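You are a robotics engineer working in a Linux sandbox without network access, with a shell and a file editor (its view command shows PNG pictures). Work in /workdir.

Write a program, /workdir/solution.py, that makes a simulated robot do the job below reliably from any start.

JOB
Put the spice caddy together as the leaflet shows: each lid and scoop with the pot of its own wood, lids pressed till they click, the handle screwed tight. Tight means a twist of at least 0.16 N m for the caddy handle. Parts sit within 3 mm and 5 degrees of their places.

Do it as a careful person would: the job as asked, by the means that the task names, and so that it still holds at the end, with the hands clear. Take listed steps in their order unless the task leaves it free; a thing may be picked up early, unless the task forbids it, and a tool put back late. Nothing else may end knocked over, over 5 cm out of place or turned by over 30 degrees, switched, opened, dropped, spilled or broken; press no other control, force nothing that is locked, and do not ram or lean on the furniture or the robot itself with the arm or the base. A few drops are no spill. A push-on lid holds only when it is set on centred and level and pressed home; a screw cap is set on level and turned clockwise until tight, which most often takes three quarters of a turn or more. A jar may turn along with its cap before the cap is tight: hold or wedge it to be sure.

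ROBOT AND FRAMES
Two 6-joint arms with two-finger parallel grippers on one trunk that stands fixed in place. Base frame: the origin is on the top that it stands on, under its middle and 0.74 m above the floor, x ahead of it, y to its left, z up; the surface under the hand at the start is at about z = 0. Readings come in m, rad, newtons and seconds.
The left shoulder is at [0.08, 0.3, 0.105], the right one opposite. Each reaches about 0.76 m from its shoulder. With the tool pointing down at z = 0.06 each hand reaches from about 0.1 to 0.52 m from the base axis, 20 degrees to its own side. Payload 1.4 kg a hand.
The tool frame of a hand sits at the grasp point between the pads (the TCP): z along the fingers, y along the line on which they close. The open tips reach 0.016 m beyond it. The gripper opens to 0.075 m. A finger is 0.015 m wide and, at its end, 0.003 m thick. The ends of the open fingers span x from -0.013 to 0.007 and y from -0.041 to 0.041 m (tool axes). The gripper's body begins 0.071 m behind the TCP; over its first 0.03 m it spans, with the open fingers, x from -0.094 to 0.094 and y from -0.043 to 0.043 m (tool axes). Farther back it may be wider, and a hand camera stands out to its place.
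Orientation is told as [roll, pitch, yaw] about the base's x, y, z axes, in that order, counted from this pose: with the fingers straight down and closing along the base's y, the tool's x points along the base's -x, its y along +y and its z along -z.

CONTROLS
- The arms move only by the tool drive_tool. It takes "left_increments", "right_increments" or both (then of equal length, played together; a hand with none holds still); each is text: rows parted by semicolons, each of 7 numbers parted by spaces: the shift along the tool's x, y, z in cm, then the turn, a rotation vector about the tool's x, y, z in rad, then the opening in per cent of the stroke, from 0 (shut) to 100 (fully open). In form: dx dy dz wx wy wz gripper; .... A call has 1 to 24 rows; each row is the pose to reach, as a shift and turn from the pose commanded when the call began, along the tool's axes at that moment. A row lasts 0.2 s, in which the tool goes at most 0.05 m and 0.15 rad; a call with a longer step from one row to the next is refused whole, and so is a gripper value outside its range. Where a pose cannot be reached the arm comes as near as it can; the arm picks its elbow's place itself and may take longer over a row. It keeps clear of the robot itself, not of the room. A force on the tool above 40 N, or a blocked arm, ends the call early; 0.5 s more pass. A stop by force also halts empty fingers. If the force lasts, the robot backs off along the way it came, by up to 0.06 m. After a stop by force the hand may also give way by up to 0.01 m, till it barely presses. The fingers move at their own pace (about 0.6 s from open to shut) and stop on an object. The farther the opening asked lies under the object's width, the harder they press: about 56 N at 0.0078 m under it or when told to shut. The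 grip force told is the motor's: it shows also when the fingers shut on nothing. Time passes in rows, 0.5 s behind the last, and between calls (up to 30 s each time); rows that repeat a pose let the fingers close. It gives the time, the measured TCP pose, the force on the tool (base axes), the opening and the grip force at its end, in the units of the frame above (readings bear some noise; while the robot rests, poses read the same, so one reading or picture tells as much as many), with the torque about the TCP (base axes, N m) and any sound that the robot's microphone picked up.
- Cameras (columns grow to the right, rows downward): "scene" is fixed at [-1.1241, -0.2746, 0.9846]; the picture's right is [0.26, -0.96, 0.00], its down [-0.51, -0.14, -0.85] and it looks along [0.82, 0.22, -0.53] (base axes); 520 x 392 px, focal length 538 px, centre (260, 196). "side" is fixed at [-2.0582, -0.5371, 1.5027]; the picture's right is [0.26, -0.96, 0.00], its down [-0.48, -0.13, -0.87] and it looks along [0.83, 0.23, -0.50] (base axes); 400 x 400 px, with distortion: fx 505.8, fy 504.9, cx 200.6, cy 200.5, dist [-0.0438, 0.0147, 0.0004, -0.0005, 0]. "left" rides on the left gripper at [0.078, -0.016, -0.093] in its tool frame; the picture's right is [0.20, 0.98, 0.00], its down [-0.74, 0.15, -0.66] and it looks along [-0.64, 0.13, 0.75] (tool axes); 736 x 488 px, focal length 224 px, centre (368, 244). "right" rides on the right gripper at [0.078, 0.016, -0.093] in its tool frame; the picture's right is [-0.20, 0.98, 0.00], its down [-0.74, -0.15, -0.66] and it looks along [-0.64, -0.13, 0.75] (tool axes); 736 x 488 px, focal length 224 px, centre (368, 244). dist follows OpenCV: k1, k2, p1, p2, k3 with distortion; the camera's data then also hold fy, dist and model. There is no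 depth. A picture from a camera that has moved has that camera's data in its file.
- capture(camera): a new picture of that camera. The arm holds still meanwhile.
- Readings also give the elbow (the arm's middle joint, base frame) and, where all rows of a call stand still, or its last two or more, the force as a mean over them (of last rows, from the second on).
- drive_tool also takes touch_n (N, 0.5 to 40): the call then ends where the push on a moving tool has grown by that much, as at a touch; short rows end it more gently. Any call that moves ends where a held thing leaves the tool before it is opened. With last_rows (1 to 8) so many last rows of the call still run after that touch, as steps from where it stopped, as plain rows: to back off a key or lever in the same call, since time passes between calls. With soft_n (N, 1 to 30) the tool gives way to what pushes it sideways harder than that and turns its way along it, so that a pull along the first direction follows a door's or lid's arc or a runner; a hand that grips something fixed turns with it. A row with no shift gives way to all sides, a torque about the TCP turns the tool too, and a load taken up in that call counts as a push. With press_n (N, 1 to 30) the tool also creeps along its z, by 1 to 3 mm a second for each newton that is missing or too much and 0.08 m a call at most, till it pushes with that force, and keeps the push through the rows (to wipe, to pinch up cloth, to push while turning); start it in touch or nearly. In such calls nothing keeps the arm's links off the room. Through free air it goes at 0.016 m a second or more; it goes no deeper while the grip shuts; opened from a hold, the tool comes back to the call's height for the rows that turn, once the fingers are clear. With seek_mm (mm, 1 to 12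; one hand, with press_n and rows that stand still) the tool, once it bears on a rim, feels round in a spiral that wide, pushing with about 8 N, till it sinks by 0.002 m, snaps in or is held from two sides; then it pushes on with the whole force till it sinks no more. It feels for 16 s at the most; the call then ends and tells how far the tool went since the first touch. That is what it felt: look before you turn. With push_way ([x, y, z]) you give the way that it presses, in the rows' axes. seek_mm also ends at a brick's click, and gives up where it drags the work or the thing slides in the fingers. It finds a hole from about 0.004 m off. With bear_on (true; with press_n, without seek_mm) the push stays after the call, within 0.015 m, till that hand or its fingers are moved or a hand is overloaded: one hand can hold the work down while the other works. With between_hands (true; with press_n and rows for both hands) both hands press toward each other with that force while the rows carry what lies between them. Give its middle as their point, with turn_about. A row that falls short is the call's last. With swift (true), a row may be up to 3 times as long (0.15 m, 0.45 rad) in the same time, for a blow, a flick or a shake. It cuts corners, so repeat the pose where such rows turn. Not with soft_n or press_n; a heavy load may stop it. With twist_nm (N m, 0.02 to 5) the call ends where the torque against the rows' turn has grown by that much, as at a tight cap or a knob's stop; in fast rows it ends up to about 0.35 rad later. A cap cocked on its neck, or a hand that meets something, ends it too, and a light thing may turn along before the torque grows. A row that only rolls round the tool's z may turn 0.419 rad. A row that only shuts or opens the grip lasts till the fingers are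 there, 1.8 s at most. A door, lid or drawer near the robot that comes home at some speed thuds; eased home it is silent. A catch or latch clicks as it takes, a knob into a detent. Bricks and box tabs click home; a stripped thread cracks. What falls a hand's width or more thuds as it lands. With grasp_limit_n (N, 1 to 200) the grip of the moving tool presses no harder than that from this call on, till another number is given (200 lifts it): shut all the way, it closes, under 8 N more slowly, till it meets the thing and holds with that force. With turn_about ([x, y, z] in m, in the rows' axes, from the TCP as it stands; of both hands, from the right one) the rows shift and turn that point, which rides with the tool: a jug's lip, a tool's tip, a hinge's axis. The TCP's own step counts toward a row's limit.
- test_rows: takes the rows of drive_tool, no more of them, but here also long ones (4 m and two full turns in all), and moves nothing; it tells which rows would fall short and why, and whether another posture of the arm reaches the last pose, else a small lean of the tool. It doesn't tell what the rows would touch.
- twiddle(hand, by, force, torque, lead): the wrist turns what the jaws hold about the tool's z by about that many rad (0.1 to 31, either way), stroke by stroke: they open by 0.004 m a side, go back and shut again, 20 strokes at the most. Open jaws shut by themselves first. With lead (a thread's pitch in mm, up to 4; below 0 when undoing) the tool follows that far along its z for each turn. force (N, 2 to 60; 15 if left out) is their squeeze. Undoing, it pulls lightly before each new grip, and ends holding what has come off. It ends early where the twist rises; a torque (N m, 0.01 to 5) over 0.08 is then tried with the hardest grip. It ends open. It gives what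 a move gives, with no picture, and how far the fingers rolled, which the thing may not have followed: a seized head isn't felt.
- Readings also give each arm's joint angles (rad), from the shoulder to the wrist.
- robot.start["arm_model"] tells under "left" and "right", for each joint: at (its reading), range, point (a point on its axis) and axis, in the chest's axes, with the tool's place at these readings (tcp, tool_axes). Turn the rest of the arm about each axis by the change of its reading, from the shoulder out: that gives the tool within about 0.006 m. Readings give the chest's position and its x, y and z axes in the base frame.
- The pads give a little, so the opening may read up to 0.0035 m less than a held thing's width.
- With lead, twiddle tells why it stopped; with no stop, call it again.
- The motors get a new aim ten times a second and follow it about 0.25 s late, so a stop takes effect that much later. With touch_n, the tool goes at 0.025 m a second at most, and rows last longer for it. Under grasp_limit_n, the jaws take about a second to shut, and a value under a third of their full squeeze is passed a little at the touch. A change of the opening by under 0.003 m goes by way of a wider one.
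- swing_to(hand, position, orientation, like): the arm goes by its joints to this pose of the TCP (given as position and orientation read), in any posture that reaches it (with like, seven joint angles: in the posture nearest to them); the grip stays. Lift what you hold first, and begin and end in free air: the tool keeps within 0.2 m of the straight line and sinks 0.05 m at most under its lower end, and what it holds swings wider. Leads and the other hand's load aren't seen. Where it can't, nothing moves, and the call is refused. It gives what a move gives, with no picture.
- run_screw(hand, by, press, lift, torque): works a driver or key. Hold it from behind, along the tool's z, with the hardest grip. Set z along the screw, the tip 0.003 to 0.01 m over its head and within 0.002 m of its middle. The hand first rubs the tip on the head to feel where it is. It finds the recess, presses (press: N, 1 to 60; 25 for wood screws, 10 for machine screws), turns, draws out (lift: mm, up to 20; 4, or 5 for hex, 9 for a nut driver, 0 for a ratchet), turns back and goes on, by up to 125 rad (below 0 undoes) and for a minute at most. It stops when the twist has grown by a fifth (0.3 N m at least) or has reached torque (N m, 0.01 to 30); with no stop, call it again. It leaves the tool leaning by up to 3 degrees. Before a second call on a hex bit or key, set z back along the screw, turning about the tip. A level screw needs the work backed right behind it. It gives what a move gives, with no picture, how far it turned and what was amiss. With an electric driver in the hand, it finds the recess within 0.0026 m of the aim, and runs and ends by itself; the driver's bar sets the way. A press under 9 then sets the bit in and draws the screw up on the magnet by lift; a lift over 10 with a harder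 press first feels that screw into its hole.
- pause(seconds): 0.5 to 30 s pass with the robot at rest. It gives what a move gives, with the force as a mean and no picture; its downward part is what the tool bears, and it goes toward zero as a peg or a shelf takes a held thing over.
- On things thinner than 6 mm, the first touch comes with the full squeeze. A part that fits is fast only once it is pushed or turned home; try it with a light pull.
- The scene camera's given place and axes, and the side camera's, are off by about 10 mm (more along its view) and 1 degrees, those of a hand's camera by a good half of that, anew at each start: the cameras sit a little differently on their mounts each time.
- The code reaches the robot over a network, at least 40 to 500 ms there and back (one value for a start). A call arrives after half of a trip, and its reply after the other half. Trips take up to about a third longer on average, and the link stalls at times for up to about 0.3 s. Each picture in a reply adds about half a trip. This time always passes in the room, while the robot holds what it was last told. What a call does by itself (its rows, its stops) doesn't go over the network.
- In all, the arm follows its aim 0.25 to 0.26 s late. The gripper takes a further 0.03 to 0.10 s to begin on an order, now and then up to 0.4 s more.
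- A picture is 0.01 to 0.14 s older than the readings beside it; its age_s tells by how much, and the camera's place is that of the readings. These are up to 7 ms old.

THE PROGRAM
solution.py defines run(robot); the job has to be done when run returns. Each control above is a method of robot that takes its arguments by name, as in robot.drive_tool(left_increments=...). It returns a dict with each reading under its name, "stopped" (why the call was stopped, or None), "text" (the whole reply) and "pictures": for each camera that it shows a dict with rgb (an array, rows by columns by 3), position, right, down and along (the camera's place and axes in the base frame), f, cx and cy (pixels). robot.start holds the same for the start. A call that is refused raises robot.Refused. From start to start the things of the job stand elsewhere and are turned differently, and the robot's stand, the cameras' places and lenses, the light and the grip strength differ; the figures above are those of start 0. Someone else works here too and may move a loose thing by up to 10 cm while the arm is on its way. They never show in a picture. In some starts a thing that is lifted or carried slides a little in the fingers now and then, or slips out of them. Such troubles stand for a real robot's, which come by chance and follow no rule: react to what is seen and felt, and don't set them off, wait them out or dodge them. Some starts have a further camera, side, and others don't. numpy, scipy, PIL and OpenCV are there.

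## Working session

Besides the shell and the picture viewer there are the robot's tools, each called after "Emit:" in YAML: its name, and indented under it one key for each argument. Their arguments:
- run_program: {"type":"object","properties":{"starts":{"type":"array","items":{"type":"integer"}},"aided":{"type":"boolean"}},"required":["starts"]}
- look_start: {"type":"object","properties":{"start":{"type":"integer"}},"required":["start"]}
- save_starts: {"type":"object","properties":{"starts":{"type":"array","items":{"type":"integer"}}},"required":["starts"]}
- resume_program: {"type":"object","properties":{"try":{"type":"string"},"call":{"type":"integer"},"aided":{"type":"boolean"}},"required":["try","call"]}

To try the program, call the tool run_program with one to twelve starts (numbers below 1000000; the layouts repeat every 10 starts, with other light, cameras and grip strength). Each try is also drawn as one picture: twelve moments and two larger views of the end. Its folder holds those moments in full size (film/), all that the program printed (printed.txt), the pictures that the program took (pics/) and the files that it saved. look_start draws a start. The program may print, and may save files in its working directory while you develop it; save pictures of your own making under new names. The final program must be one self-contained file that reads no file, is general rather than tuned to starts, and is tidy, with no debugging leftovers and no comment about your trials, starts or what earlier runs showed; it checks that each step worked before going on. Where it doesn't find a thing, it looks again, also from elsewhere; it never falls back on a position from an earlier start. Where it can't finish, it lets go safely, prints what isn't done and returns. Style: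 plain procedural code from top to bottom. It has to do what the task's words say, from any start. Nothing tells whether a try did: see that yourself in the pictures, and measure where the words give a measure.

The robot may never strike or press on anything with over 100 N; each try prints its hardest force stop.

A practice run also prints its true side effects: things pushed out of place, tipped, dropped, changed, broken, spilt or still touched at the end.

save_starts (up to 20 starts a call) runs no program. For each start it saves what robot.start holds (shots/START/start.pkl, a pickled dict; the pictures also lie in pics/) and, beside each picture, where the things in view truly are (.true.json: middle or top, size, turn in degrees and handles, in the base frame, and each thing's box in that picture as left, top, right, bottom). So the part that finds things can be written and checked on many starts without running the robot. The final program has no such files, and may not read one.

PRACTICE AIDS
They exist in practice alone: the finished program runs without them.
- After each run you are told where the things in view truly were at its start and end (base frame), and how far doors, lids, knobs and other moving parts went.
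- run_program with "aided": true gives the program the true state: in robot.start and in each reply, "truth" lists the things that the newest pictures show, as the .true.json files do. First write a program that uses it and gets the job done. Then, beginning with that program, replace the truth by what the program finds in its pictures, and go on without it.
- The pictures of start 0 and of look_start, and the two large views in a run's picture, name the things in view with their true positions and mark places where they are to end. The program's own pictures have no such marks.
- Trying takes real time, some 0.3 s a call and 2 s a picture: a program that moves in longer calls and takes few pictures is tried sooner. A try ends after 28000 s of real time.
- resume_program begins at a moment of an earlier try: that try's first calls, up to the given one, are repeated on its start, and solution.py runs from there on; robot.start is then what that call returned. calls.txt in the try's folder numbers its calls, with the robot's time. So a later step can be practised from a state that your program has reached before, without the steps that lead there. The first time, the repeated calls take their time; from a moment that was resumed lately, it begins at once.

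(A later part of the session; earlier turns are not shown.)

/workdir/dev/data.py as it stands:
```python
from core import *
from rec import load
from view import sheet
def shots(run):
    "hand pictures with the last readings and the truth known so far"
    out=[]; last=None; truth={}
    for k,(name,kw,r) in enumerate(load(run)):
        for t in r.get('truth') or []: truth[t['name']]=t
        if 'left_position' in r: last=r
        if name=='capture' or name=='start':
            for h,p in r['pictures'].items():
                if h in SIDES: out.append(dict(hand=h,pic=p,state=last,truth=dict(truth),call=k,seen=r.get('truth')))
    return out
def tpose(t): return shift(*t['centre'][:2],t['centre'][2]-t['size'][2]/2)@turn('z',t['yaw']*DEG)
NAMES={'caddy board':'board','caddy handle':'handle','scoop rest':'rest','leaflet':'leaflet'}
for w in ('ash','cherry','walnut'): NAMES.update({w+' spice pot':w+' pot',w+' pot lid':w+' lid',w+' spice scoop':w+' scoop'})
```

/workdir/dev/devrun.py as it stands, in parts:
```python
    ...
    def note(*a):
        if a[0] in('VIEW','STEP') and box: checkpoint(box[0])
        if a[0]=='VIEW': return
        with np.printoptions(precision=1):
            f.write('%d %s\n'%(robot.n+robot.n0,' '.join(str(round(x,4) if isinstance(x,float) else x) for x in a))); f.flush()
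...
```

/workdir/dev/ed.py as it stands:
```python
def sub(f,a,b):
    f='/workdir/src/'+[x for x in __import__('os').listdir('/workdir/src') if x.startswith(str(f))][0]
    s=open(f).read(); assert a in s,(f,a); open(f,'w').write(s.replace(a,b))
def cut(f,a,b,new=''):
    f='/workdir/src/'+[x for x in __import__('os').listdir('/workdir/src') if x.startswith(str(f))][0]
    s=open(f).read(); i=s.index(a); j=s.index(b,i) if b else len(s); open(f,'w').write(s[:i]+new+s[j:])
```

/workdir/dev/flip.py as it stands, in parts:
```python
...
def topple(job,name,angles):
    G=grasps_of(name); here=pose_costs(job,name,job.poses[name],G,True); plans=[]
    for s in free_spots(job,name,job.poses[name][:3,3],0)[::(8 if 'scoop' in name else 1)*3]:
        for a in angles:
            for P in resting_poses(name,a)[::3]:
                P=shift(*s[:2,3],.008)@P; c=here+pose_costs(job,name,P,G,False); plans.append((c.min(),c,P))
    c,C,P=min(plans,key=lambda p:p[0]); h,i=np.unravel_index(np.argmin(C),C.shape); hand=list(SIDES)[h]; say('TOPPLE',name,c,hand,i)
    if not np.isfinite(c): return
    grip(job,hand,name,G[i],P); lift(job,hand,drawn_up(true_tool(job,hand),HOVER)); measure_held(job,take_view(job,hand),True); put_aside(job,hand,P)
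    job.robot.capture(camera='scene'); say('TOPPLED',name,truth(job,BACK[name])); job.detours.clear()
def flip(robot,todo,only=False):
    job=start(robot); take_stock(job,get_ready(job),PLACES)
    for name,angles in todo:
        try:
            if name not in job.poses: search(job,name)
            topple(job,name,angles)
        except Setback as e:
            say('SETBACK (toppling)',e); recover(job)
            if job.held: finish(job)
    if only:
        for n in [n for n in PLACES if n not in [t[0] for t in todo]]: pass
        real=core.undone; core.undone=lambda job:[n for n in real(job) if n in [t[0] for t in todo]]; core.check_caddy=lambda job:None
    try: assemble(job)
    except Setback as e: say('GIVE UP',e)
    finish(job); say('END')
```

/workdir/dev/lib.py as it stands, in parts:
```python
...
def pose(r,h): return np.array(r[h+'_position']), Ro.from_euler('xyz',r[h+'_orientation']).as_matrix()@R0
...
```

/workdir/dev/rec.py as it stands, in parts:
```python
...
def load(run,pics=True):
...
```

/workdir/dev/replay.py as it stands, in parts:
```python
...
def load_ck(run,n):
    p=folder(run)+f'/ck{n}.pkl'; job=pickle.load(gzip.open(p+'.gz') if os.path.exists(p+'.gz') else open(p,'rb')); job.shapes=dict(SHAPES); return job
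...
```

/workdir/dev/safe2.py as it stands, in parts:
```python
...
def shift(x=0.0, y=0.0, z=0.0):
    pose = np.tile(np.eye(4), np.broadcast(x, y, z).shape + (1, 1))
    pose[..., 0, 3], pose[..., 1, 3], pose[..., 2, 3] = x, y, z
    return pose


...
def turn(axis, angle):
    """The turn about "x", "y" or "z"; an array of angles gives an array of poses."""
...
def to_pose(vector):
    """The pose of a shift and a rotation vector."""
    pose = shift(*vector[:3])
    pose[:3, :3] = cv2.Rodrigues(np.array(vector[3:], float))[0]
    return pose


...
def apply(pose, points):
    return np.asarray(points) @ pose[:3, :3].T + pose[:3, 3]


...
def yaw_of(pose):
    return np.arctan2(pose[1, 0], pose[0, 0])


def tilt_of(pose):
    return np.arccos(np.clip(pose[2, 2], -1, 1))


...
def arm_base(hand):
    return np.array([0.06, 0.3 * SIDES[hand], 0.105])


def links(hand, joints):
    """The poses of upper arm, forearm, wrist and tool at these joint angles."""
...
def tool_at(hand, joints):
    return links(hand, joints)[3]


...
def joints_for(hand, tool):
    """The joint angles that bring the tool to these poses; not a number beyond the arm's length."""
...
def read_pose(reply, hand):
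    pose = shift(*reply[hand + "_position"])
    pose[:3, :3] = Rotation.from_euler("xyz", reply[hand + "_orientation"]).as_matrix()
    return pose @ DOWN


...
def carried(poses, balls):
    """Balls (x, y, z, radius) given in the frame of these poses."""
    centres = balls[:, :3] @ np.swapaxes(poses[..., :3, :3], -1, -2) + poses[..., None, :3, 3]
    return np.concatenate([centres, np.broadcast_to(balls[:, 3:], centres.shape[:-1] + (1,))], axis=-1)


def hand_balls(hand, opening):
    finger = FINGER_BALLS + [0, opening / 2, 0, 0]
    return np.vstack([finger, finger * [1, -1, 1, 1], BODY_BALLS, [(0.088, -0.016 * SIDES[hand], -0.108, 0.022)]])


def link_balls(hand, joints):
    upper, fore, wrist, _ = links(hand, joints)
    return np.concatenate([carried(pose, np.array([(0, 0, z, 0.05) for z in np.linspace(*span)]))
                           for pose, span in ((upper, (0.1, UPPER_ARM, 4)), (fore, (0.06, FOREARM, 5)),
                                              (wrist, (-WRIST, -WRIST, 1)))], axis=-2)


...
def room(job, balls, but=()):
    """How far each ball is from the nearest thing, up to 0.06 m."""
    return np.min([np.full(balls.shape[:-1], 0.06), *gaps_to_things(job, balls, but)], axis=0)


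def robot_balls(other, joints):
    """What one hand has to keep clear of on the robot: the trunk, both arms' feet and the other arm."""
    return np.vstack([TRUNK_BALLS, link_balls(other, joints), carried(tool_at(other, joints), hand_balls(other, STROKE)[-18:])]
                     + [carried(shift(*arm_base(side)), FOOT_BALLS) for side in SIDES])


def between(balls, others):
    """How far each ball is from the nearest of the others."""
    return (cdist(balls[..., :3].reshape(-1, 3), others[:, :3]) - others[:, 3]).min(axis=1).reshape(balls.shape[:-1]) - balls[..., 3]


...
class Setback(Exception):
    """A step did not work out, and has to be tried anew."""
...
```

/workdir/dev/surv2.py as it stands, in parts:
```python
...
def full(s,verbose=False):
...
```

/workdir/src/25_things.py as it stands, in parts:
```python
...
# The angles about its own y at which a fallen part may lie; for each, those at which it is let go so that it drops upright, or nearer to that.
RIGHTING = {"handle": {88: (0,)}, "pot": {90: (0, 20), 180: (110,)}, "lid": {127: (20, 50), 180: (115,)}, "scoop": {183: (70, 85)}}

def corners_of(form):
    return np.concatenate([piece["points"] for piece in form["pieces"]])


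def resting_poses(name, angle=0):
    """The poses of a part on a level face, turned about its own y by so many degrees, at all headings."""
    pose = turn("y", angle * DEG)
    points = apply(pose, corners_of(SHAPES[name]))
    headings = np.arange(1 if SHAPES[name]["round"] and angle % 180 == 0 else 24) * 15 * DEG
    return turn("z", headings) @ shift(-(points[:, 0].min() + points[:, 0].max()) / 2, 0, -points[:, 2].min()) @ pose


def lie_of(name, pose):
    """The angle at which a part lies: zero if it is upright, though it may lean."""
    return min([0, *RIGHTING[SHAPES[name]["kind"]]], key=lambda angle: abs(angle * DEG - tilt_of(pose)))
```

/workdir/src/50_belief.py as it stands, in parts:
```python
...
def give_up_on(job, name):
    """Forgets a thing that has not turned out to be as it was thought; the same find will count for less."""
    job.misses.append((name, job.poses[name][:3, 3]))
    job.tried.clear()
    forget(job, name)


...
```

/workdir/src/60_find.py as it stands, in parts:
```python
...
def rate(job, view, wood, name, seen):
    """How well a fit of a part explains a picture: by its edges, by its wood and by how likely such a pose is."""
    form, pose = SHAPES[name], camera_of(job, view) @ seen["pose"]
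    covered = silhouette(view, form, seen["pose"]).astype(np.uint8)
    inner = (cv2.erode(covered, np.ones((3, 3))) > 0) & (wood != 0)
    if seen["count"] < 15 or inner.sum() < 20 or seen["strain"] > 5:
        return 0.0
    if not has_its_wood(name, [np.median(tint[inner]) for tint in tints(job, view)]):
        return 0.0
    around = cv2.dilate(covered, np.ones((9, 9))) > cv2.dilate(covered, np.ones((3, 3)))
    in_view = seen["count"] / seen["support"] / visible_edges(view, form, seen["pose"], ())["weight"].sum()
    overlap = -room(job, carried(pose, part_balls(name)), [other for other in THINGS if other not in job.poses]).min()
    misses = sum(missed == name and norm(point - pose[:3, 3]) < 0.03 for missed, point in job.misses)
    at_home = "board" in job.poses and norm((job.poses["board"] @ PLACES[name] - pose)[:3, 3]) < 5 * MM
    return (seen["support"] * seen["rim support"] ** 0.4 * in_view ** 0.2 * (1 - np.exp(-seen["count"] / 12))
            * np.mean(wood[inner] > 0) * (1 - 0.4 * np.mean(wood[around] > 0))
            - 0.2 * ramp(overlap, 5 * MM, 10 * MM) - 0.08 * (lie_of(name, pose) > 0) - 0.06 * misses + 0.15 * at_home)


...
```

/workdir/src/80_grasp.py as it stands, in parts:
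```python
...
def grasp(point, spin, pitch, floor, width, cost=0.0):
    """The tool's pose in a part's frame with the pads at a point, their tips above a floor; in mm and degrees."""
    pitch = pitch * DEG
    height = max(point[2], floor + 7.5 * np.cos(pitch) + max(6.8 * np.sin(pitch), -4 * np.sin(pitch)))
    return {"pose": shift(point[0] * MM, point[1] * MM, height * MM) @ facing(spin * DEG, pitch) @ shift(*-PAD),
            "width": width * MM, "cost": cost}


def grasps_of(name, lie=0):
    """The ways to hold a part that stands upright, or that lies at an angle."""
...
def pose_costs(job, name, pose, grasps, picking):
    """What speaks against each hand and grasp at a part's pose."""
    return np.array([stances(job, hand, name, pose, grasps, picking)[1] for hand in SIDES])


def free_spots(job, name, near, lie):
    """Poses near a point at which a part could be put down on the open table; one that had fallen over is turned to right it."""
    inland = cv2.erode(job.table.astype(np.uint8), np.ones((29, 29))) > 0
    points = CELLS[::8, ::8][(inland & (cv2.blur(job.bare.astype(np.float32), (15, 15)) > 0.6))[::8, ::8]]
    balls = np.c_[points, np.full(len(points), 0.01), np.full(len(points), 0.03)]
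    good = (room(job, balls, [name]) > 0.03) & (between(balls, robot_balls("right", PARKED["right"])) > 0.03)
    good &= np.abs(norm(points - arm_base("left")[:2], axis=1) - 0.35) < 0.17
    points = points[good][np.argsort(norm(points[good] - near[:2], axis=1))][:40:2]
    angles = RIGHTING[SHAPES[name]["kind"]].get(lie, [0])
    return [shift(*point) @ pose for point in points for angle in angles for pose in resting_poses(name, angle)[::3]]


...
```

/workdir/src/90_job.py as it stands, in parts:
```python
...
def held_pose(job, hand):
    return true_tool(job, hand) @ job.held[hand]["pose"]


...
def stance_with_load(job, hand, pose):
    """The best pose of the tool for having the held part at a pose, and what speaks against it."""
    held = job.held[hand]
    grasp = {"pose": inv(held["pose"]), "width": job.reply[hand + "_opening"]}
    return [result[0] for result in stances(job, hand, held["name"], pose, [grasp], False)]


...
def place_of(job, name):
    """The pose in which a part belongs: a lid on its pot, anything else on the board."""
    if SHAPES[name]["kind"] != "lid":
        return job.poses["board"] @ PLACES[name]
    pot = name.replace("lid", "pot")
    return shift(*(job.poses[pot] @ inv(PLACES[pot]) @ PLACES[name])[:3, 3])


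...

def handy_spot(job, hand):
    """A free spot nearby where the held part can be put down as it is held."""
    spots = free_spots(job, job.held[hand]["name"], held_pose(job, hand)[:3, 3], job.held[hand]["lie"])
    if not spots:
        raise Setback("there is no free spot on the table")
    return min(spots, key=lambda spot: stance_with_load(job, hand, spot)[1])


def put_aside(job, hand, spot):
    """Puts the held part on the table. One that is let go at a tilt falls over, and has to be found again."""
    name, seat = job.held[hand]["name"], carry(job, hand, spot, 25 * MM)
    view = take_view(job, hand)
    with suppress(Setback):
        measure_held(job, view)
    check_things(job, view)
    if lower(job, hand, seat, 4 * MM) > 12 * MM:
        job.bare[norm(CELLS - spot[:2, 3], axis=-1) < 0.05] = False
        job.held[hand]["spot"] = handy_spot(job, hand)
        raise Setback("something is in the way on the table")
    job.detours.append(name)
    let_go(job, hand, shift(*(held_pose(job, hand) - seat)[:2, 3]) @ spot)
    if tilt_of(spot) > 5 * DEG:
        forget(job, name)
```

```bash
cd /workdir/dev; export OMP_NUM_THREADS=1 OPENBLAS_NUM_THREADS=1; grep -B6 -m1 "arm near" ../runs/029_start117/notes.txt | cut -c1-220; ls ../runs/029_start111 | grep -E "ck9[0-9]\." | tr '\n' ' '; ls ../runs/029_start114 | grep -E "ck1[34][0-9]\." | tr '\n' ' '; ls ../runs/029_start117 | grep -E "ck[45][0-9]\." | tr '\n' ' '; cat > t9.py <<'E'
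from replay import *
def holds(name,x,z,w,lie,pitches):
    level=turn('y',lie*DEG); floor=apply(level,corners_of(SHAPES[name]))[:,2].min()/MM+2.5
    return [dict(h,pose=inv(level)@h['pose']) for s in (0,180) for p in pitches for h in [grasp(apply(level,(x,0,z)),s,p,floor,w)]]
P=(-50,-40,-30,-20,-10,0,10,20,30,38,46,52,57)
for run,n,name in (('029_start111',94,'ash scoop'),('029_start114',138,'cherry scoop'),('029_start117',49,'ash scoop')):
    job=load_ck(run,n); pose=job.poses.get(name,job.lost.get(name)); print(run,pose[:3,3],tilt_of(pose)/DEG,yaw_of(pose)/DEG)
    if tilt_of(pose)<2: continue
    for x,z,w in ((-26,5.5,18),(19.5,11,30)):
        G=holds(name,x,z,w,183,P); here=pose_costs(job,name,pose,G,True); f=lambda c:' '.join('%2.0f'%v if v<99 else ' .' for v in c[np.argmin(here.min(1))])
        print(x,'here',f(here))
        for a in (70,85,95):
            RIGHTING['scoop'][183]=(a,); print('   ',a,'  ',f(np.min([pose_costs(job,name,s,G,False) for s in free_spots(job,name,pose[:3,3],183)[:80]],axis=0)))
E
python t9.py
```

```text
42 lift [-0.5, 0.09, -1.52]
43 drive r 5  miss [-0.5 -0.1 -0.2] F [0.7, -1.0, -1.3] 0.0247  
44 TOPPLED ash scoop [([0.143, -0.098, 0.007], 84.0, 176)]
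44 TOPPLE cherry scoop inf left 0
44 TOPPLE walnut scoop 8.8567 right 30
44 travel right 3 [ 65. -51. 150.  57. 115.  47.]
45 drive r 23  miss [-76.2  38.4   9.3] F [-1.4, -0.8, -0.9] 0.0498 stopped in row 13 (right hand): the arm was blocked (arm near the robot's body); the commanded pose is now the measured one {'stops so far': 1}
ck92.pkl.gz ck94.pkl.gz ck96.pkl.gz ck98.pkl.gz ck130.pkl.gz ck138.pkl.gz ck140.pkl.gz ck142.pkl.gz ck143.pkl.gz ck145.pkl.gz ck147.pkl.gz ck149.pkl.gz ck47.pkl.gz ck49.pkl.gz ck50.pkl.gz ck52.pkl.gz ck53.pkl.gz ck55.pkl.gz ck57.pkl.gz ck59.pkl.gz 029_start111 [ 0.1508 -0.0939  0.0139] 177.70531413778627 -20.197473400761996
-26 here  .  .  .  .  .  .  1  1  2 18  .  .  .  .  .  3  2  1 16  .  .  .  .  .  .  .
    70     5  .  .  .  .  .  .  .  .  .  .  .  .  .  .  .  .  .  .  .  .  .  .  .  6  5
    85     2  3 21  .  .  .  .  .  .  .  .  .  .  .  .  .  .  .  .  .  . 11  6  4  3  3
    95     1  2  3 14  .  .  .  .  .  .  .  .  .  .  .  .  .  .  .  . 10  5  4  3  2  2
19.5 here  .  .  .  4  8  .  .  .  .  .  .  .  .  .  .  .  .  6  2  1  4  .  .  .  .  .
    70     .  .  .  .  .  .  .  .  .  .  .  .  .  .  .  .  .  .  .  .  .  .  .  .  .  .
    85     4  .  .  .  .  .  .  .  .  .  .  .  .  .  .  .  .  .  .  .  .  .  .  . 11  3
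    95     1  3  .  .  .  .  .  .  .  .  .  .  .  .  .  .  .  .  .  .  .  .  .  3  2  2
029_start114 [0.2603 0.5421 0.0139] 175.75302186542532 -84.64944118484571
-26 here  .  .  . 11  3  3 13  .  .  .  .  .  .  .  .  .  .  .  .  .  .  .  .  .  .  .
    70     5  .  .  .  .  .  .  .  .  .  .  .  .  .  .  .  .  .  .  .  .  .  .  .  5  5
    85     2  3 21  .  .  .  .  .  .  .  .  .  .  .  .  .  .  .  .  .  .  9  5  4  3  3
    95     1  2  3 14  .  .  .  .  .  .  .  .  .  .  .  .  .  .  .  .  8  5  4  3  2  2
19.5 here  .  .  .  3  2  .  .  .  .  .  .  .  .  .  .  .  .  .  .  .  .  .  .  .  .  .
    70     .  .  .  .  .  .  .  .  .  .  .  .  .  .  .  .  .  .  .  .  .  .  .  .  .  .
    85     4  .  .  .  .  .  .  .  .  .  .  .  .  .  .  .  .  .  .  .  .  .  .  . 12  3
    95     1  3  .  .  .  .  .  .  .  .  .  .  .  .  .  .  .  .  .  .  .  .  .  3  2  2
029_start117 [ 0.1437 -0.1015  0.0139] 177.93943670889692 82.12272291086607
-26 here  .  .  .  .  .  2  0  0  1  1  .  .  .  .  .  .  .  .  .  .  .  .  .  .  .  .
    70     5  .  .  .  .  .  .  .  .  .  .  .  .  .  .  .  .  .  .  .  .  .  .  .  5  4
    85     2  3 21  .  .  .  .  .  .  .  .  .  .  .  .  .  .  .  .  .  .  9  5  4  3  3
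    95     1  2  3 14  .  .  .  .  .  .  .  .  .  .  .  .  .  .  .  .  8  5  4  3  2  2
19.5 here  .  .  .  .  .  .  .  .  .  .  .  .  .  .  .  .  3  2  2  1  1  2 13  .  .  .
    70     .  .  .  .  .  .  .  .  .  .  .  .  .  .  .  .  .  .  .  .  .  .  .  .  .  .
    85     4  .  .  .  .  .  .  .  .  .  .  .  .  .  .  .  .  .  .  .  .  .  .  . 11  3
    95     1  4  .  .  .  .  .  .  .  .  .  .  .  .  .  .  .  .  .  .  .  .  .  3  2  2
```

```bash
cd /workdir/dev; export OMP_NUM_THREADS=1 OPENBLAS_NUM_THREADS=1; grep -l "near the robot" ../runs/*/notes.txt; cat > t9.py <<'E'
from replay import *
L=load('029_start117',False); r=L[45][2]; print(r['text'][:700]); h='right'; q=joints_for(h,read_pose(r,h)); print(q/DEG)
def gaps(q):
    up,fo,wr,tool=links(h,q); hb=carried(tool,hand_balls(h,.05)); lb=link_balls(h,q); foot=carried(shift(*arm_base(h)),FOOT_BALLS)
    return {k:(round(v.min()*1e3),int(v.argmin())) for k,v in dict(hand_foot=between(hb,foot),hand_trunk=between(hb,TRUNK_BALLS),hand_upper=between(hb,lb[:4]),fore_foot=between(lb[4:],foot),arm_trunk=between(lb,TRUNK_BALLS)).items()}
print(gaps(q),len(hand_balls(h,.05))); q0=joints_for(h,read_pose(L[43][2],h)); print(q0/DEG)
T0=read_pose(L[43][2],h)
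for row in L[45][1]['right_increments'].split(';')[9:]:
    x=np.array(row.split(),float); qq=joints_for(h,T0@to_pose(np.r_[x[:3]/100,x[3:6]])); print((qq/DEG).round(),gaps(qq))
E
python t9.py
```

```text
../runs/029_start117/notes.txt
time_s: 106.8
left_position: [0.1768, 0.4378, 0.1942]
left_orientation: [-0.002, -0.187, 0.869]
left_ft_force: [0.0, 0.4, 0.6]
left_torque: [0.0, 0.0, -0.01]
left_opening: 0.075
left_finger_force: 0.0
left_joint angles: [-0.869, -0.305, 0.0, 1.785, 1.475, 1.569, -0.002]
left_elbow: [0.0191, 0.249, 0.3564]
right_position: [0.0802, -0.1571, 0.0738]
right_orientation: [0.141, 0.298, -0.147]
right_ft_force: [-1.4, -0.8, -0.9]
right_torque: [-0.01, 0.0, 0.0]
right_opening: 0.0498
right_finger_force: 0.2
right_joint angles: [0.787, -0.438, 0.0, 2.456, 1.185, 1.248, 0.946]
right_elbow: [-0.0055, -0.3662, 0.3448]
right joints allow a turn about the tool's z of: [0.524, -1.222]
chest position: [0.000
[ 45.0781 -25.033  140.6862  67.9707  71.5021  54.1249]
{'hand_foot': (33, 49), 'hand_trunk': (88, 2), 'hand_upper': (73, 59), 'fore_foot': (62, 5), 'arm_trunk': (181, 9)} 68
[ 27.1809   2.0561 136.837   70.4128  33.0257  59.7444]
[ 43. -23. 141.  69.  68.  54.] {'hand_foot': (35, 49), 'hand_trunk': (83, 2), 'hand_upper': (71, 59), 'fore_foot': (63, 5), 'arm_trunk': (185, 9)}
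[ 45. -25. 142.  68.  72.  53.] {'hand_foot': (29, 49), 'hand_trunk': (91, 2), 'hand_upper': (71, 59), 'fore_foot': (59, 5), 'arm_trunk': (181, 9)}
[ 47. -28. 142.  67.  76.  53.] {'hand_foot': (25, 49), 'hand_trunk': (99, 2), 'hand_upper': (72, 59), 'fore_foot': (55, 5), 'arm_trunk': (177, 9)}
[ 49. -31. 143.  66.  81.  52.] {'hand_foot': (22, 49), 'hand_trunk': (107, 16), 'hand_upper': (73, 59), 'fore_foot': (51, 5), 'arm_trunk': (173, 9)}
[ 51. -33. 144.  65.  85.  51.] {'hand_foot': (20, 49), 'hand_trunk': (111, 20), 'hand_upper': (73, 66), 'fore_foot': (47, 5), 'arm_trunk': (169, 9)}
[ 53. -36. 145.  63.  89.  51.] {'hand_foot': (19, 49), 'hand_trunk': (114, 24), 'hand_upper': (72, 66), 'fore_foot': (43, 5), 'arm_trunk': (166, 9)}
[ 55. -38. 146.  62.  94.  50.] {'hand_foot': (19, 49), 'hand_trunk': (118, 24), 'hand_upper': (72, 66), 'fore_foot': (39, 5), 'arm_trunk': (164, 9)}
[ 57. -41. 147.  61.  98.  50.] {'hand_foot': (20, 59), 'hand_trunk': (121, 24), 'hand_upper': (72, 66), 'fore_foot': (35, 5), 'arm_trunk': (162, 9)}
[ 59. -44. 148.  60. 102.  49.] {'hand_foot': (19, 59), 'hand_trunk': (125, 24), 'hand_upper': (72, 66), 'fore_foot': (31, 5), 'arm_trunk': (160, 9)}
[ 61. -46. 148.  59. 107.  48.] {'hand_foot': (17, 66), 'hand_trunk': (128, 67), 'hand_upper': (73, 66), 'fore_foot': (27, 5), 'arm_trunk': (159, 9)}
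[ 63. -49. 149.  58. 111.  48.] {'hand_foot': (14, 66), 'hand_trunk': (130, 67), 'hand_upper': (73, 66), 'fore_foot': (23, 5), 'arm_trunk': (159, 9)}
[ 65. -51. 150.  57. 115.  47.] {'hand_foot': (12, 66), 'hand_trunk': (133, 67), 'hand_upper': (75, 66), 'fore_foot': (19, 5), 'arm_trunk': (159, 9)}
[ 65. -51. 150.  57. 115.  47.] {'hand_foot': (12, 66), 'hand_trunk': (133, 67), 'hand_upper': (75, 66), 'fore_foot': (19, 5), 'arm_trunk': (159, 9)}
[ 65. -51. 150.  57. 115.  47.] {'hand_foot': (12, 66), 'hand_trunk': (133, 67), 'hand_upper': (75, 66), 'fore_foot': (19, 5), 'arm_trunk': (159, 9)}
```

```bash
cd /workdir/dev; export OMP_NUM_THREADS=1 OPENBLAS_NUM_THREADS=1; cat > t9.py <<'E'
from replay import *
for d in sorted(glob.glob('/workdir/runs/02[24689]_*')):
    L=load(os.path.basename(d),False); o=[]
    for h in SIDES:
        R=[r for n,k,r in L if h+'_position' in r]; q=np.array([joints_for(h,read_pose(r,h)) for r in R]); hb=carried(tool_at(h,q),hand_balls(h,.05)); g=between(hb,carried(shift(*arm_base(h)),FOOT_BALLS)); k=np.nanargmin(g.min(1))
        if g[k].min()<.04: o.append(f"{h[0]} {g[k].min()*1e3:.0f} ball {g[k].argmin()} q {(q[k]/DEG).round()} tcp {np.round(R[k][h+'_position'],3)}")
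    if o: print(os.path.basename(d),o)
E
python t9.py
```

```text
022_start50 ['l 39 ball 67 q [  6. -33. 114.  68.  91.  -1.] tcp [0.256 0.283 0.194]', 'r 15 ball 67 q [ 66. -14. 130.  56.  87. -10.] tcp [ 0.138 -0.122  0.063]']
022_start53 ['l 36 ball 67 q [-19. -29. 153.  16.  78.  -9.] tcp [0.305 0.353 0.041]']
022_start55 ['l 24 ball 67 q [ -3. -31. 132.  63.  99.  27.] tcp [0.226 0.312 0.1  ]']
022_start56 ['l 23 ball 67 q [ -1. -17. 136.  61.  90.  24.] tcp [0.208 0.284 0.052]']
022_start57 ['l 11 ball 67 q [ 37. -43. 136.  71. 103.  37.] tcp [0.162 0.239 0.102]', 'r 20 ball 67 q [ 44. -31. 148.  47.  98.  30.] tcp [ 0.175 -0.191  0.03 ]']
022_start58 ['l 22 ball 67 q [ 11. -11. 130.  53.  88.  -3.] tcp [0.258 0.26  0.052]']
022_start59 ['l 20 ball 66 q [ 27. -41. 138.  67. 105.  42.] tcp [0.184 0.253 0.09 ]']
024_start70 ['r 34 ball 67 q [124.  -6. 131.  55.  90. -26.] tcp [-0.031 -0.133  0.036]']
024_start72 ['l 22 ball 67 q [ 57. -11. 131.  52.  89.  -3.] tcp [0.169 0.13  0.049]', 'r 19 ball 67 q [ 20.   5. 130.  61.  89.  -3.] tcp [ 0.201 -0.249  0.017]']
024_start74 ['l 19 ball 67 q [ 20. -23. 137.  57.  96.  24.] tcp [0.214 0.245 0.061]']
024_start75 ['l 23 ball 67 q [ -4. -31. 132.  62.  98.  27.] tcp [0.226 0.313 0.1  ]']
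024_start76 ['l 24 ball 67 q [ -1. -16. 135.  61.  90.  23.] tcp [0.21  0.286 0.049]']
024_start77 ['l 15 ball 67 q [ 69.  -9. 132.  58.  91. -20.] tcp [0.137 0.144 0.044]', 'r 20 ball 67 q [ 45. -33. 146.  50.  98.  31.] tcp [ 0.172 -0.191  0.04 ]']
024_start78 ['l 22 ball 67 q [ 10. -12. 129.  54.  89.  -3.] tcp [0.259 0.262 0.06 ]']
024_start79 ['l 20 ball 66 q [ 26. -41. 138.  66. 104.  40.] tcp [0.185 0.253 0.09 ]']
026_start82 ['r 18 ball 67 q [ 20.   5. 130.  61.  90.  -3.] tcp [ 0.201 -0.25   0.017]']
026_start84 ['l 30 ball 67 q [ 18. -12. 133.  59.  93.  21.] tcp [0.216 0.241 0.049]']
026_start85 ['l 36 ball 67 q [-36.  -3. 125.  59.  90.  -4.] tcp [0.22  0.419 0.05 ]', 'r 23 ball 67 q [ 43. -13. 136.  56.  90. -33.] tcp [ 0.197 -0.201  0.04 ]']
026_start89 ['l 32 ball 67 q [-33. -29. 123.  63.  77. -31.] tcp [0.236 0.397 0.141]']
028_start102 ['l 26 ball 67 q [ 59. -12. 131.  51.  90.   1.] tcp [0.164 0.123 0.051]', 'r 16 ball 67 q [ 19.   5. 131.  61.  89.  -4.] tcp [ 0.199 -0.251  0.016]']
028_start103 ['l 39 ball 67 q [132. -18. 118.  67.  91.   2.] tcp [-0.071  0.148  0.127]']
028_start106 ['l 17 ball 67 q [-61. -25. 126.  58.  91.  -1.] tcp [0.155 0.482 0.116]', 'r 40 ball 67 q [141. -25. 115.  79.  91.   2.] tcp [-0.061 -0.201  0.16 ]']
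028_start107 ['l 11 ball 67 q [ 38. -43. 136.  71. 103.  36.] tcp [0.161 0.237 0.103]', 'r 21 ball 67 q [ 46. -34. 141.  58.  98.  33.] tcp [ 0.165 -0.192  0.066]']
029_start111 ['r 21 ball 67 q [ 72. -24. 157.   1.  97.   6.] tcp [ 0.16  -0.047  0.022]']
029_start114 ['l 36 ball 21 q [-119.    8.  139.   63.   49.   53.] tcp [0.118 0.476 0.053]']
029_start117 ['r 27 ball 24 q [161. -28. 131.  78.  87. -43.] tcp [-0.041 -0.241  0.102]']
```

```bash
cd /workdir/dev; export OMP_NUM_THREADS=1 OPENBLAS_NUM_THREADS=1; cat > e.py <<'E'
from ed import *
cut(80,'def free_spots',None,'''def free_spots(job, name, near, angles):
    """Poses near a point in which a part, turned by any of these angles, could be put down on the open table."""
    inland = cv2.erode(job.table.astype(np.uint8), np.ones((29, 29))) > 0
    points = CELLS[::8, ::8][(inland & (cv2.blur(job.bare.astype(np.float32), (15, 15)) > 0.6))[::8, ::8]]
    balls = np.c_[points, np.full(len(points), 0.01), np.full(len(points), 0.03)]
    good = (room(job, balls, [name]) > 0.03) & (between(balls, robot_balls("right", PARKED["right"])) > 0.03)
    good &= np.abs(norm(points - arm_base("left")[:2], axis=1) - 0.35) < 0.17
    points = points[good][np.argsort(norm(points[good] - near[:2], axis=1))][:40:2]
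    return [shift(*point) @ pose for point in points for angle in angles for pose in resting_poses(name, angle)[::3]]


def plan_move(job, name, place):
    """The hand and the grasp for a part, and the spot where it is put down if it cannot go straight to its place.

    A part that has fallen over is first of all righted on the table.
    """
    pose, detour = job.poses[name], 3 + 6 * job.detours.count(name)
    lie = lie_of(name, pose)
    grasps = grasps_of(name, lie)
    goals = free_spots(job, name, pose[:3, 3], RIGHTING[SHAPES[name]["kind"]][lie]) if lie else [place]
    theres = np.array([2 * pose_costs(job, name, goal, grasps, False) + 8 * tilt_of(goal) for goal in goals])
    here, there = pose_costs(job, name, pose, grasps, True), theres.min(axis=0, initial=np.inf)
    extra = np.array([grasp["cost"] for grasp in grasps])
    for side, index in job.tried:  # what has just failed is less likely to be chosen again
        here[side] += 0.5 + 1.5 * (np.arange(len(grasps)) == index)
    plans = [((here + there + extra).min(), here + there + extra, None)]
    if plans[0][0] > 1 + detour + here.min() + there.min():
        for spot in free_spots(job, name, pose[:3, 3], [lie]):
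            halfway = pose_costs(job, name, spot, grasps, True) + extra
            plans.append((detour + (here + halfway).min() + (halfway + there).min(), here + halfway, spot))
    cost, costs, spot = min(plans, key=lambda plan: plan[0])
    if not np.isfinite(cost):
        give_up_on(job, name)
        raise Setback(f"no hand can take the {name} to its place")
    hand, index = np.unravel_index(np.argmin(costs), costs.shape)
    if lie and spot is None:
        spot = goals[np.argmin(theres[:, hand, index])]
    job.tried.append((hand, index))
    note("plan", name, list(SIDES)[hand], index, "direct" if spot is None else (spot[:2, 3] * 100, round(tilt_of(spot) / DEG)), round(plans[0][0], 1), round(cost, 1), round(here.min(), 1), round(there.min(), 1), lie)
    return list(SIDES)[hand], grasps[index], spot
''')
cut(90,'def handy_spot','def put_aside','''def handy_spot(job, hand):
    """A free spot nearby where the held part can be put down as it is held, as nearly upright as can be."""
    name, lie = job.held[hand]["name"], job.held[hand]["lie"]
    spots = free_spots(job, name, held_pose(job, hand)[:3, 3], [lie, *RIGHTING[SHAPES[name]["kind"]].get(lie, [])])
    if not spots:
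        raise Setback("there is no free spot on the table")
    return min(spots, key=lambda spot: stance_with_load(job, hand, spot)[1] + 4 * tilt_of(spot))


''')
sub(25,'(70, 85)','(83, 93)')
sub(60,'- 0.06 * misses','- 0.06 * min(misses, 2)')
E
python e.py; cat > t9.py <<'E'
from replay import *
import time
for run,n,name in (('029_start111',94,'ash scoop'),('029_start114',138,'cherry scoop'),('029_start117',49,'ash scoop'),('029_start111',94,'walnut scoop')):
    job=load_ck(run,n); job.poses[name]=job.poses.get(name,job.lost.get(name)); t0=time.time()
    for k in range(2):
        job.tried.clear(); h,g,s=plan_move(job,name,place_of(job,name)); print(NOTES[-1],round(time.time()-t0)); job.poses[name]=s; job.detours.append(name)
        if tilt_of(s)<2.5: break
E
python t9.py; sed -i 's/job.poses\[name\]\[:3,3\],0)/job.poses[name][:3,3],[0])/; s/job=start(robot); take_stock/core.MOST_SETBACKS=6; job=start(robot); take_stock/' flip.py
```

```text
plan ash scoop right 5 (array([10.0411,  8.    ]), 177) inf 25.5 0.7 16.7 183 4
plan ash scoop left 1 (array([ 6.    , 67.3671]), 93) 21.1 21.1 0.7 16.7 183 6
plan cherry scoop left 4 (array([13.9709, 48.0291]), 177) inf 27.6 2.6 16.7 183 3
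plan cherry scoop left 1 (array([ 2.    , 63.3671]), 93) 21.2 21.2 0.7 16.7 183 5
plan ash scoop left 5 (array([10.0411, 52.    ]), 177) inf 24.9 0.1 16.8 183 4
plan ash scoop left 1 (array([25.5525, 51.5525]), 93) 21.2 21.2 0.7 16.8 183 6
plan walnut scoop right 1 (array([18.    , 11.3671]), 93) 22.5 22.5 0.6 16.7 183 4
```

Emit:
run_program:
  starts: [121,124,126]
  aided: true

```text
start 121: the program ran to its end; ended at 529 s after 250 calls; force stops 0; side effects: none; picture: runs/030_start121/film.png
truly, at the start (base frame, m): caddy board middle [0.357, 0.199, 0.017], turned -91.0 degrees; ash spice pot middle [0.333, 0.426, 0.025], turned 156.0 degrees; ash spice scoop middle [0.17, -0.025, 0.007], turned -119.0 degrees; cherry spice pot middle [0.16, 0.487, 0.025], turned -161.0 degrees; cherry spice scoop middle [0.285, -0.256, 0.007], turned 140.0 degrees; walnut spice pot middle [0.215, 0.631, 0.025], turned 115.0 degrees; walnut spice scoop middle [0.223, 0.132, 0.007], turned 122.0 degrees; ash pot lid middle [0.564, -0.063, 0.016], turned -101.0 degrees; cherry pot lid middle [0.384, 0.013, 0.016], turned 116.0 degrees; walnut pot lid middle [0.488, -0.27, 0.016], turned -142.0 degrees; caddy handle middle [0.385, 0.544, 0.056], turned -165.0 degrees; leaflet middle [0.571, 0.304, 0.133], turned -92.0 degrees; oiled scoop middle [0.341, -0.543, 0.024], turned 0.0 degrees; scoop rest middle [0.266, -0.08, 0.007], turned -90.0 degrees; oiled scoop middle [0.341, -0.634, 0.024], turned 0.0 degrees; oiled scoop rest middle [0.336, -0.635, 0.007], turned -90.0 degrees
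truly, at the end (base frame, m): caddy board middle [0.357, 0.199, 0.017], turned -91.0 degrees; ash spice pot middle [0.333, 0.426, 0.025], turned 156.0 degrees; ash spice scoop middle [0.301, 0.28, 0.024], turned -91.0 degrees; cherry spice pot middle [0.16, 0.487, 0.025], turned -161.0 degrees; cherry spice scoop middle [0.3, 0.2, 0.024], turned -92.0 degrees; walnut spice pot middle [0.215, 0.631, 0.025], turned 115.0 degrees; walnut spice scoop middle [0.3, 0.12, 0.024], turned -91.0 degrees; ash pot lid middle [0.564, -0.063, 0.016], turned -101.0 degrees; cherry pot lid middle [0.384, 0.013, 0.016], turned 116.0 degrees; walnut pot lid middle [0.488, -0.27, 0.016], turned -142.0 degrees; caddy handle middle [0.385, 0.544, 0.056], turned -165.0 degrees; oiled spoon middle [0.158, -0.531, 0.02], turned 0.0 degrees; oiled scoop middle [0.341, -0.543, 0.024], turned 0.0 degrees; oiled spoon middle [0.158, -0.6, 0.02], turned 0.0 degrees; oiled spoon rest middle [0.162, -0.635, 0.007], turned -90.0 degrees; scoop rest middle [0.266, -0.08, 0.007], turned -90.0 degrees
Trying again: the fingers did not close on the walnut scoop as they should.

start 124: the program ran to its end; ended at 575 s after 259 calls; force stops 0; side effects: none; picture: runs/030_start124/film.png
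truly, at the start (base frame, m): caddy board middle [0.378, 0.251, 0.017], turned -88.0 degrees; ash spice pot middle [0.379, 0.466, 0.025], turned 27.0 degrees; ash spice scoop middle [0.455, -0.253, 0.007], turned 118.0 degrees; cherry spice pot middle [0.529, 0.523, 0.025], turned -146.0 degrees; cherry spice scoop middle [0.213, 0.116, 0.007], turned 179.0 degrees; walnut spice pot middle [0.216, 0.24, 0.025], turned -170.0 degrees; walnut spice scoop middle [0.359, -0.176, 0.007], turned -99.0 degrees; ash pot lid middle [0.44, -0.147, 0.016], turned 146.0 degrees; cherry pot lid middle [0.424, 0.003, 0.016], turned -40.0 degrees; walnut pot lid middle [0.075, -0.082, 0.016], turned -30.0 degrees; caddy handle middle [0.254, 0.432, 0.056], turned 166.0 degrees; oiled scoop middle [0.341, -0.543, 0.024], turned 0.0 degrees; scoop rest middle [0.266, -0.08, 0.007], turned -90.0 degrees; oiled spoon middle [0.158, -0.531, 0.02], turned 0.0 degrees; oiled scoop middle [0.341, -0.634, 0.024], turned 0.0 degrees; oiled scoop rest middle [0.336, -0.635, 0.007], turned -90.0 degrees
truly, at the end (base frame, m): caddy board middle [0.378, 0.251, 0.017], turned -88.0 degrees; ash spice pot middle [0.379, 0.466, 0.025], turned 27.0 degrees; ash spice scoop middle [0.319, 0.329, 0.024], turned -89.0 degrees; cherry spice pot middle [0.529, 0.523, 0.025], turned -146.0 degrees; cherry spice scoop middle [0.32, 0.25, 0.024], turned -88.0 degrees; walnut spice pot middle [0.216, 0.24, 0.025], turned -170.0 degrees; walnut spice scoop middle [0.323, 0.17, 0.024], turned -88.0 degrees; ash pot lid middle [0.44, -0.147, 0.016], turned 146.0 degrees; cherry pot lid middle [0.424, 0.003, 0.016], turned -40.0 degrees; walnut pot lid middle [0.075, -0.082, 0.016], turned -30.0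 degrees; caddy handle middle [0.254, 0.432, 0.056], turned 166.0 degrees; oiled spoon middle [0.158, -0.531, 0.02], turned 0.0 degrees; oiled scoop middle [0.341, -0.543, 0.024], turned 0.0 degrees; oiled spoon middle [0.158, -0.6, 0.02], turned 0.0 degrees; oiled spoon rest middle [0.162, -0.635, 0.007], turned -90.0 degrees; scoop rest middle [0.266, -0.08, 0.007], turned -90.0 degrees
Trying again: no hand can take the ash scoop to its place.

start 126: the program ran to its end; ended at 585 s after 282 calls; force stops 0; side effects: none; picture: runs/030_start126/film.png
truly, at the start (base frame, m): caddy board middle [0.266, 0.211, 0.017], turned -21.0 degrees; ash spice pot middle [0.307, 0.491, 0.025], turned 151.0 degrees; ash spice scoop middle [0.12, -0.046, 0.007], turned -8.0 degrees; cherry spice pot middle [0.398, 0.544, 0.025], turned -101.0 degrees; cherry spice scoop middle [0.142, -0.127, 0.007], turned -164.0 degrees; walnut spice pot middle [0.277, 0.393, 0.025], turned -106.0 degrees; walnut spice scoop middle [0.195, 0.023, 0.007], turned 48.0 degrees; ash pot lid middle [0.335, -0.315, 0.016], turned -18.0 degrees; cherry pot lid middle [0.358, -0.152, 0.016], turned -47.0 degrees; walnut pot lid middle [0.475, -0.152, 0.016], turned 1.0 degrees; caddy handle middle [0.164, 0.492, 0.056], turned -53.0 degrees; leaflet middle [0.531, 0.139, 0.133], turned -89.0 degrees; scoop rest middle [0.226, -0.11, 0.007], turned -85.0 degrees; oiled scoop middle [0.291, -0.593, 0.024], turned 0.0 degrees; oiled spoon middle [0.108, -0.581, 0.02], turned 0.0 degrees; oiled scoop middle [0.291, -0.684, 0.024], turned 0.0 degrees
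truly, at the end (base frame, m): caddy board middle [0.266, 0.211, 0.017], turned -21.0 degrees; ash spice pot middle [0.307, 0.491, 0.025], turned 151.0 degrees; ash spice scoop middle [0.171, 0.187, 0.024], turned -22.0 degrees; cherry spice pot middle [0.398, 0.544, 0.025], turned -101.0 degrees; cherry spice scoop middle [0.245, 0.156, 0.024], turned -21.0 degrees; walnut spice pot middle [0.277, 0.393, 0.025], turned -106.0 degrees; walnut spice scoop middle [0.32, 0.128, 0.024], turned -22.0 degrees; ash pot lid middle [0.335, -0.315, 0.016], turned -18.0 degrees; cherry pot lid middle [0.358, -0.152, 0.016], turned -47.0 degrees; walnut pot lid middle [0.475, -0.152, 0.016], turned 1.0 degrees; caddy handle middle [0.164, 0.492, 0.056], turned -53.0 degrees; scoop rest middle [0.226, -0.11, 0.007], turned -85.0 degrees; oiled scoop middle [0.291, -0.593, 0.024], turned 0.0 degrees; oiled spoon middle [0.108, -0.581, 0.02], turned 0.0 degrees; oiled spoon middle [0.108, -0.65, 0.02], turned 0.0 degrees; oiled scoop middle [0.291, -0.684, 0.024], turned 0.0 degrees
Trying again: the ash scoop is not where it was.
Trying again: the ash scoop is not where it was.
```

```bash
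cd /workdir; for s in 121 124 126; do echo == $s; grep -E "TOPPLED|plan |found|SETBACK|placed" runs/030_start$s/notes.txt | sed -n 11,54p | cut -c1-110 | grep -v placed; done
```

```text
== 121
40 SETBACK (toppling) the fingers did not close on the ash scoop as they should
65 TOPPLED cherry scoop [([0.232, 0.36, 0.007], -68.0, 176)]
89 TOPPLED walnut scoop [([0.142, -0.199, 0.007], 94.0, 0)]
89 plan ash scoop left 15 direct 0.8 0.8 0.0 0.3 0
117 found cherry scoop 0.79 0.28 183
117 plan cherry scoop left 5 (array([ 2., 56.]), 177) 45.7 26.0 1.1 16.8 183
137 found cherry scoop 0.81 0.24 183
137 plan cherry scoop left 1 (array([ 6. , 67.4]), 93) 20.8 20.8 0.4 16.8 183
159 found cherry scoop 0.89 0.21 0
159 plan cherry scoop left 15 direct 0.7 0.7 0.0 0.2 0
187 found walnut scoop 0.93 0.23 0
187 plan walnut scoop left 28 (array([ 2., 48.]), 0) inf 5.3 0.3 0.1 0
201 SETBACK the fingers did not close on the walnut scoop as they should
203 plan walnut scoop right 13 (array([14., -8.]), 0) inf 5.8 0.7 0.1 0
223 plan walnut scoop left 15 direct 0.8 0.8 0.1 0.1 0
== 124
48 TOPPLED ash scoop [([-0.025, 0.131, 0.007], 74.0, 176)]
64 SETBACK (toppling) something is in the way on the table
96 TOPPLED walnut scoop [([0.184, 0.101, 0.007], -93.0, 176)]
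100 found walnut scoop 0.86 0.33 183
100 found ash scoop 0.78 0.28 183
100 SETBACK no hand can take the ash scoop to its place
102 found ash scoop 0.67 0.24 183
102 plan ash scoop left 7 (array([ 2., 52.]), 177) inf 30.3 4.9 16.9 183
124 found ash scoop 0.77 0.23 183
124 plan ash scoop left 1 (array([29.6, 55.6]), 93) 22.2 22.2 1.6 16.8 183
147 found ash scoop 0.81 0.28 0
147 plan ash scoop left 15 direct 0.9 0.9 0.0 0.4 0
176 plan cherry scoop left 4 direct 0.5 0.5 0.0 0.2 0
203 plan walnut scoop left 20 (array([13.4, 60. ]), 93) 25.8 25.8 1.4 16.7 183
226 found walnut scoop 0.74 0.23 0
226 plan walnut scoop left 15 direct 0.7 0.7 0.1 0.1 0
== 126
46 TOPPLED ash scoop [([-0.002, -0.145, 0.007], -132.0, 176)]
66 TOPPLED cherry scoop [([0.402, -0.02, 0.007], -78.0, 176)]
88 TOPPLED walnut scoop [([0.014, 0.152, 0.007], 155.0, 176)]
92 found ash scoop 0.78 0.26 183
92 found cherry scoop 0.78 0.48 183
92 plan ash scoop right 17 (array([10.,  8.]), 177) 48.3 25.3 0.4 16.8 183
97 SETBACK the ash scoop is not where it was
102 found ash scoop 0.72 0.22 183
102 plan ash scoop right 16 (array([  6., -12.]), 177) inf 27.4 2.0 16.8 183
108 SETBACK the ash scoop is not where it was
112 found ash scoop 0.65 0.24 183
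112 found walnut scoop 0.73 0.41 183
112 plan ash scoop right 17 (array([10.,  8.]), 177) inf 26.0 1.1 16.8 183
134 found ash scoop 0.69 0.22 183
134 plan ash scoop left 1 (array([ 6. , 59.4]), 93) 21.9 21.9 1.4 16.9 183
159 found ash scoop 0.94 0.23 0
159 plan ash scoop left 15 direct 0.5 0.5 0.0 0.0 0
184 plan cherry scoop left 20 (array([ 6.4, 47.6]), 93) 23.9 23.9 1.3 16.9 183
206 found cherry scoop 0.89 0.23 0
206 plan cherry scoop left 15 direct 0.7 0.7 0.1 0.1 0
231 plan walnut scoop left 1 (array([ 6. , 59.4]), 93) 22.6 22.6 2.2 16.7 183
252 found walnut scoop 0.96 0.23 0
252 plan walnut scoop left 15 direct 0.5 0.5 0.0 0.0 0
```

```bash
cd /workdir; grep -B9 "did not close" runs/030_start121/notes.txt | grep -E "grasp|gripped|see|TOPPLE" | cut -c1-150; grep -h "TOPPLE " runs/030_start121/notes.txt | head -1; grep -B6 "in the way" runs/030_start124/notes.txt | cut -c1-170;  grep -B4 "not where" runs/030_start126/notes.txt | cut -c1-150; cat dev/grips.py | head -30
```

```text
37 at grasp [-13.9  -1.1 -37.4   0.3   0.   -0.1]
38 gripped ash scoop 0.0 0.03 42.4
198 at grasp [ 0.2  0.1 -9.1 -0.   0.4  0.1]
199 gripped walnut scoop 0.0 0.03 41.8
24 TOPPLE ash scoop 6.2246 right 31
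63    held tight 0.88 59 [-0.1 -0.  -0.1 -0.   0.4 -0. ]
63    see walnut pot 0.82 87 1.5 [ 4.3 -1.3  1.3  0.2 -0.2  0.2]
63    see handle 0.95 81 1.7 [-0.5  1.4 -0.4 -0.2  0.  -0. ]
63    see ash pot 0.81 26 1.9 [-0.6  1.2  1.7  0.1 -0.4  0.2]
64 drive l 9  miss [ 1.5 -0.5 15.6] F [-0.9, -2.3, 12.1] 0.0145  
64 lowered [11.8 -0.1 -3.   1.3 -1.8  0.1]
64 SETBACK (toppling) something is in the way on the table
95 drive r 10  miss [-0.3 -1.7 -1.2] F [0.9, 1.3, 0.5] 0.0375  
96 drive r 7  miss [-0.6 -1.1 -1.5] F [0.0, 0.2, 0.3] 0.0375  
97    see ash scoop 0.66 51 0.8 [ 0.5 -0.2  0.3  0.4  0.4  0.6]
97    see ash scoop 0.67 52 0.4 [ 0.4 -0.1  0.3  0.3  0.4  0.8]
97 SETBACK the ash scoop is not where it was
--
106 drive r 11  miss [ 1.6 -0.6 -3.7] F [-0.3, 0.7, 1.9] 0.0379  
107 drive r 7  miss [-1.  -0.  -0.4] F [0.3, 0.8, 0.7] 0.0379  
108    see ash scoop 0.64 52 0.5 [ 0.2 -0.1  0.2  0.1 -0.2 -0.3]
108    see ash scoop 0.64 52 0.9 [ 1.3 -0.1  0.9  0.3 -0.3 -0.8]
108 SETBACK the ash scoop is not where it was
import glob,sys,re
pat=sys.argv[2] if len(sys.argv)>2 else 'scoop'
for f in sorted(sum((glob.glob(f'/workdir/runs/{r}*/notes.txt') for r in sys.argv[1].split(',')),[])):
    cur=None
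    for l in open(f):
        w=l.split()
        if len(w)<2: continue
        if w[1]=='plan':
            if cur: print(cur)
            cur=(f.split('/')[3][-3:]+' '+' '.join(w[:6])).replace(' plan','') if pat in l else None; k=0
        elif cur and w[1]=='at': cur+=' at '+' '.join(l[l.index('[')+1:].split()[:3])
        elif cur and w[1]=='gripped' and k==0: cur+=' w %.1f F%s'%(float(w[-3])*1e3,w[-1])
        elif cur and w[1]=='held' and w[2]=='wide' and k==0: cur+=' held '+w[3]+' '+re.sub(' +',' ',l[l.index('['):].strip()); k=1
        elif cur and w[1]=='SETBACK': cur+=' !'+(' DROP' if 'left the tool' in l else ' '.join(w[4:9]))
    if cur: print(cur)
```

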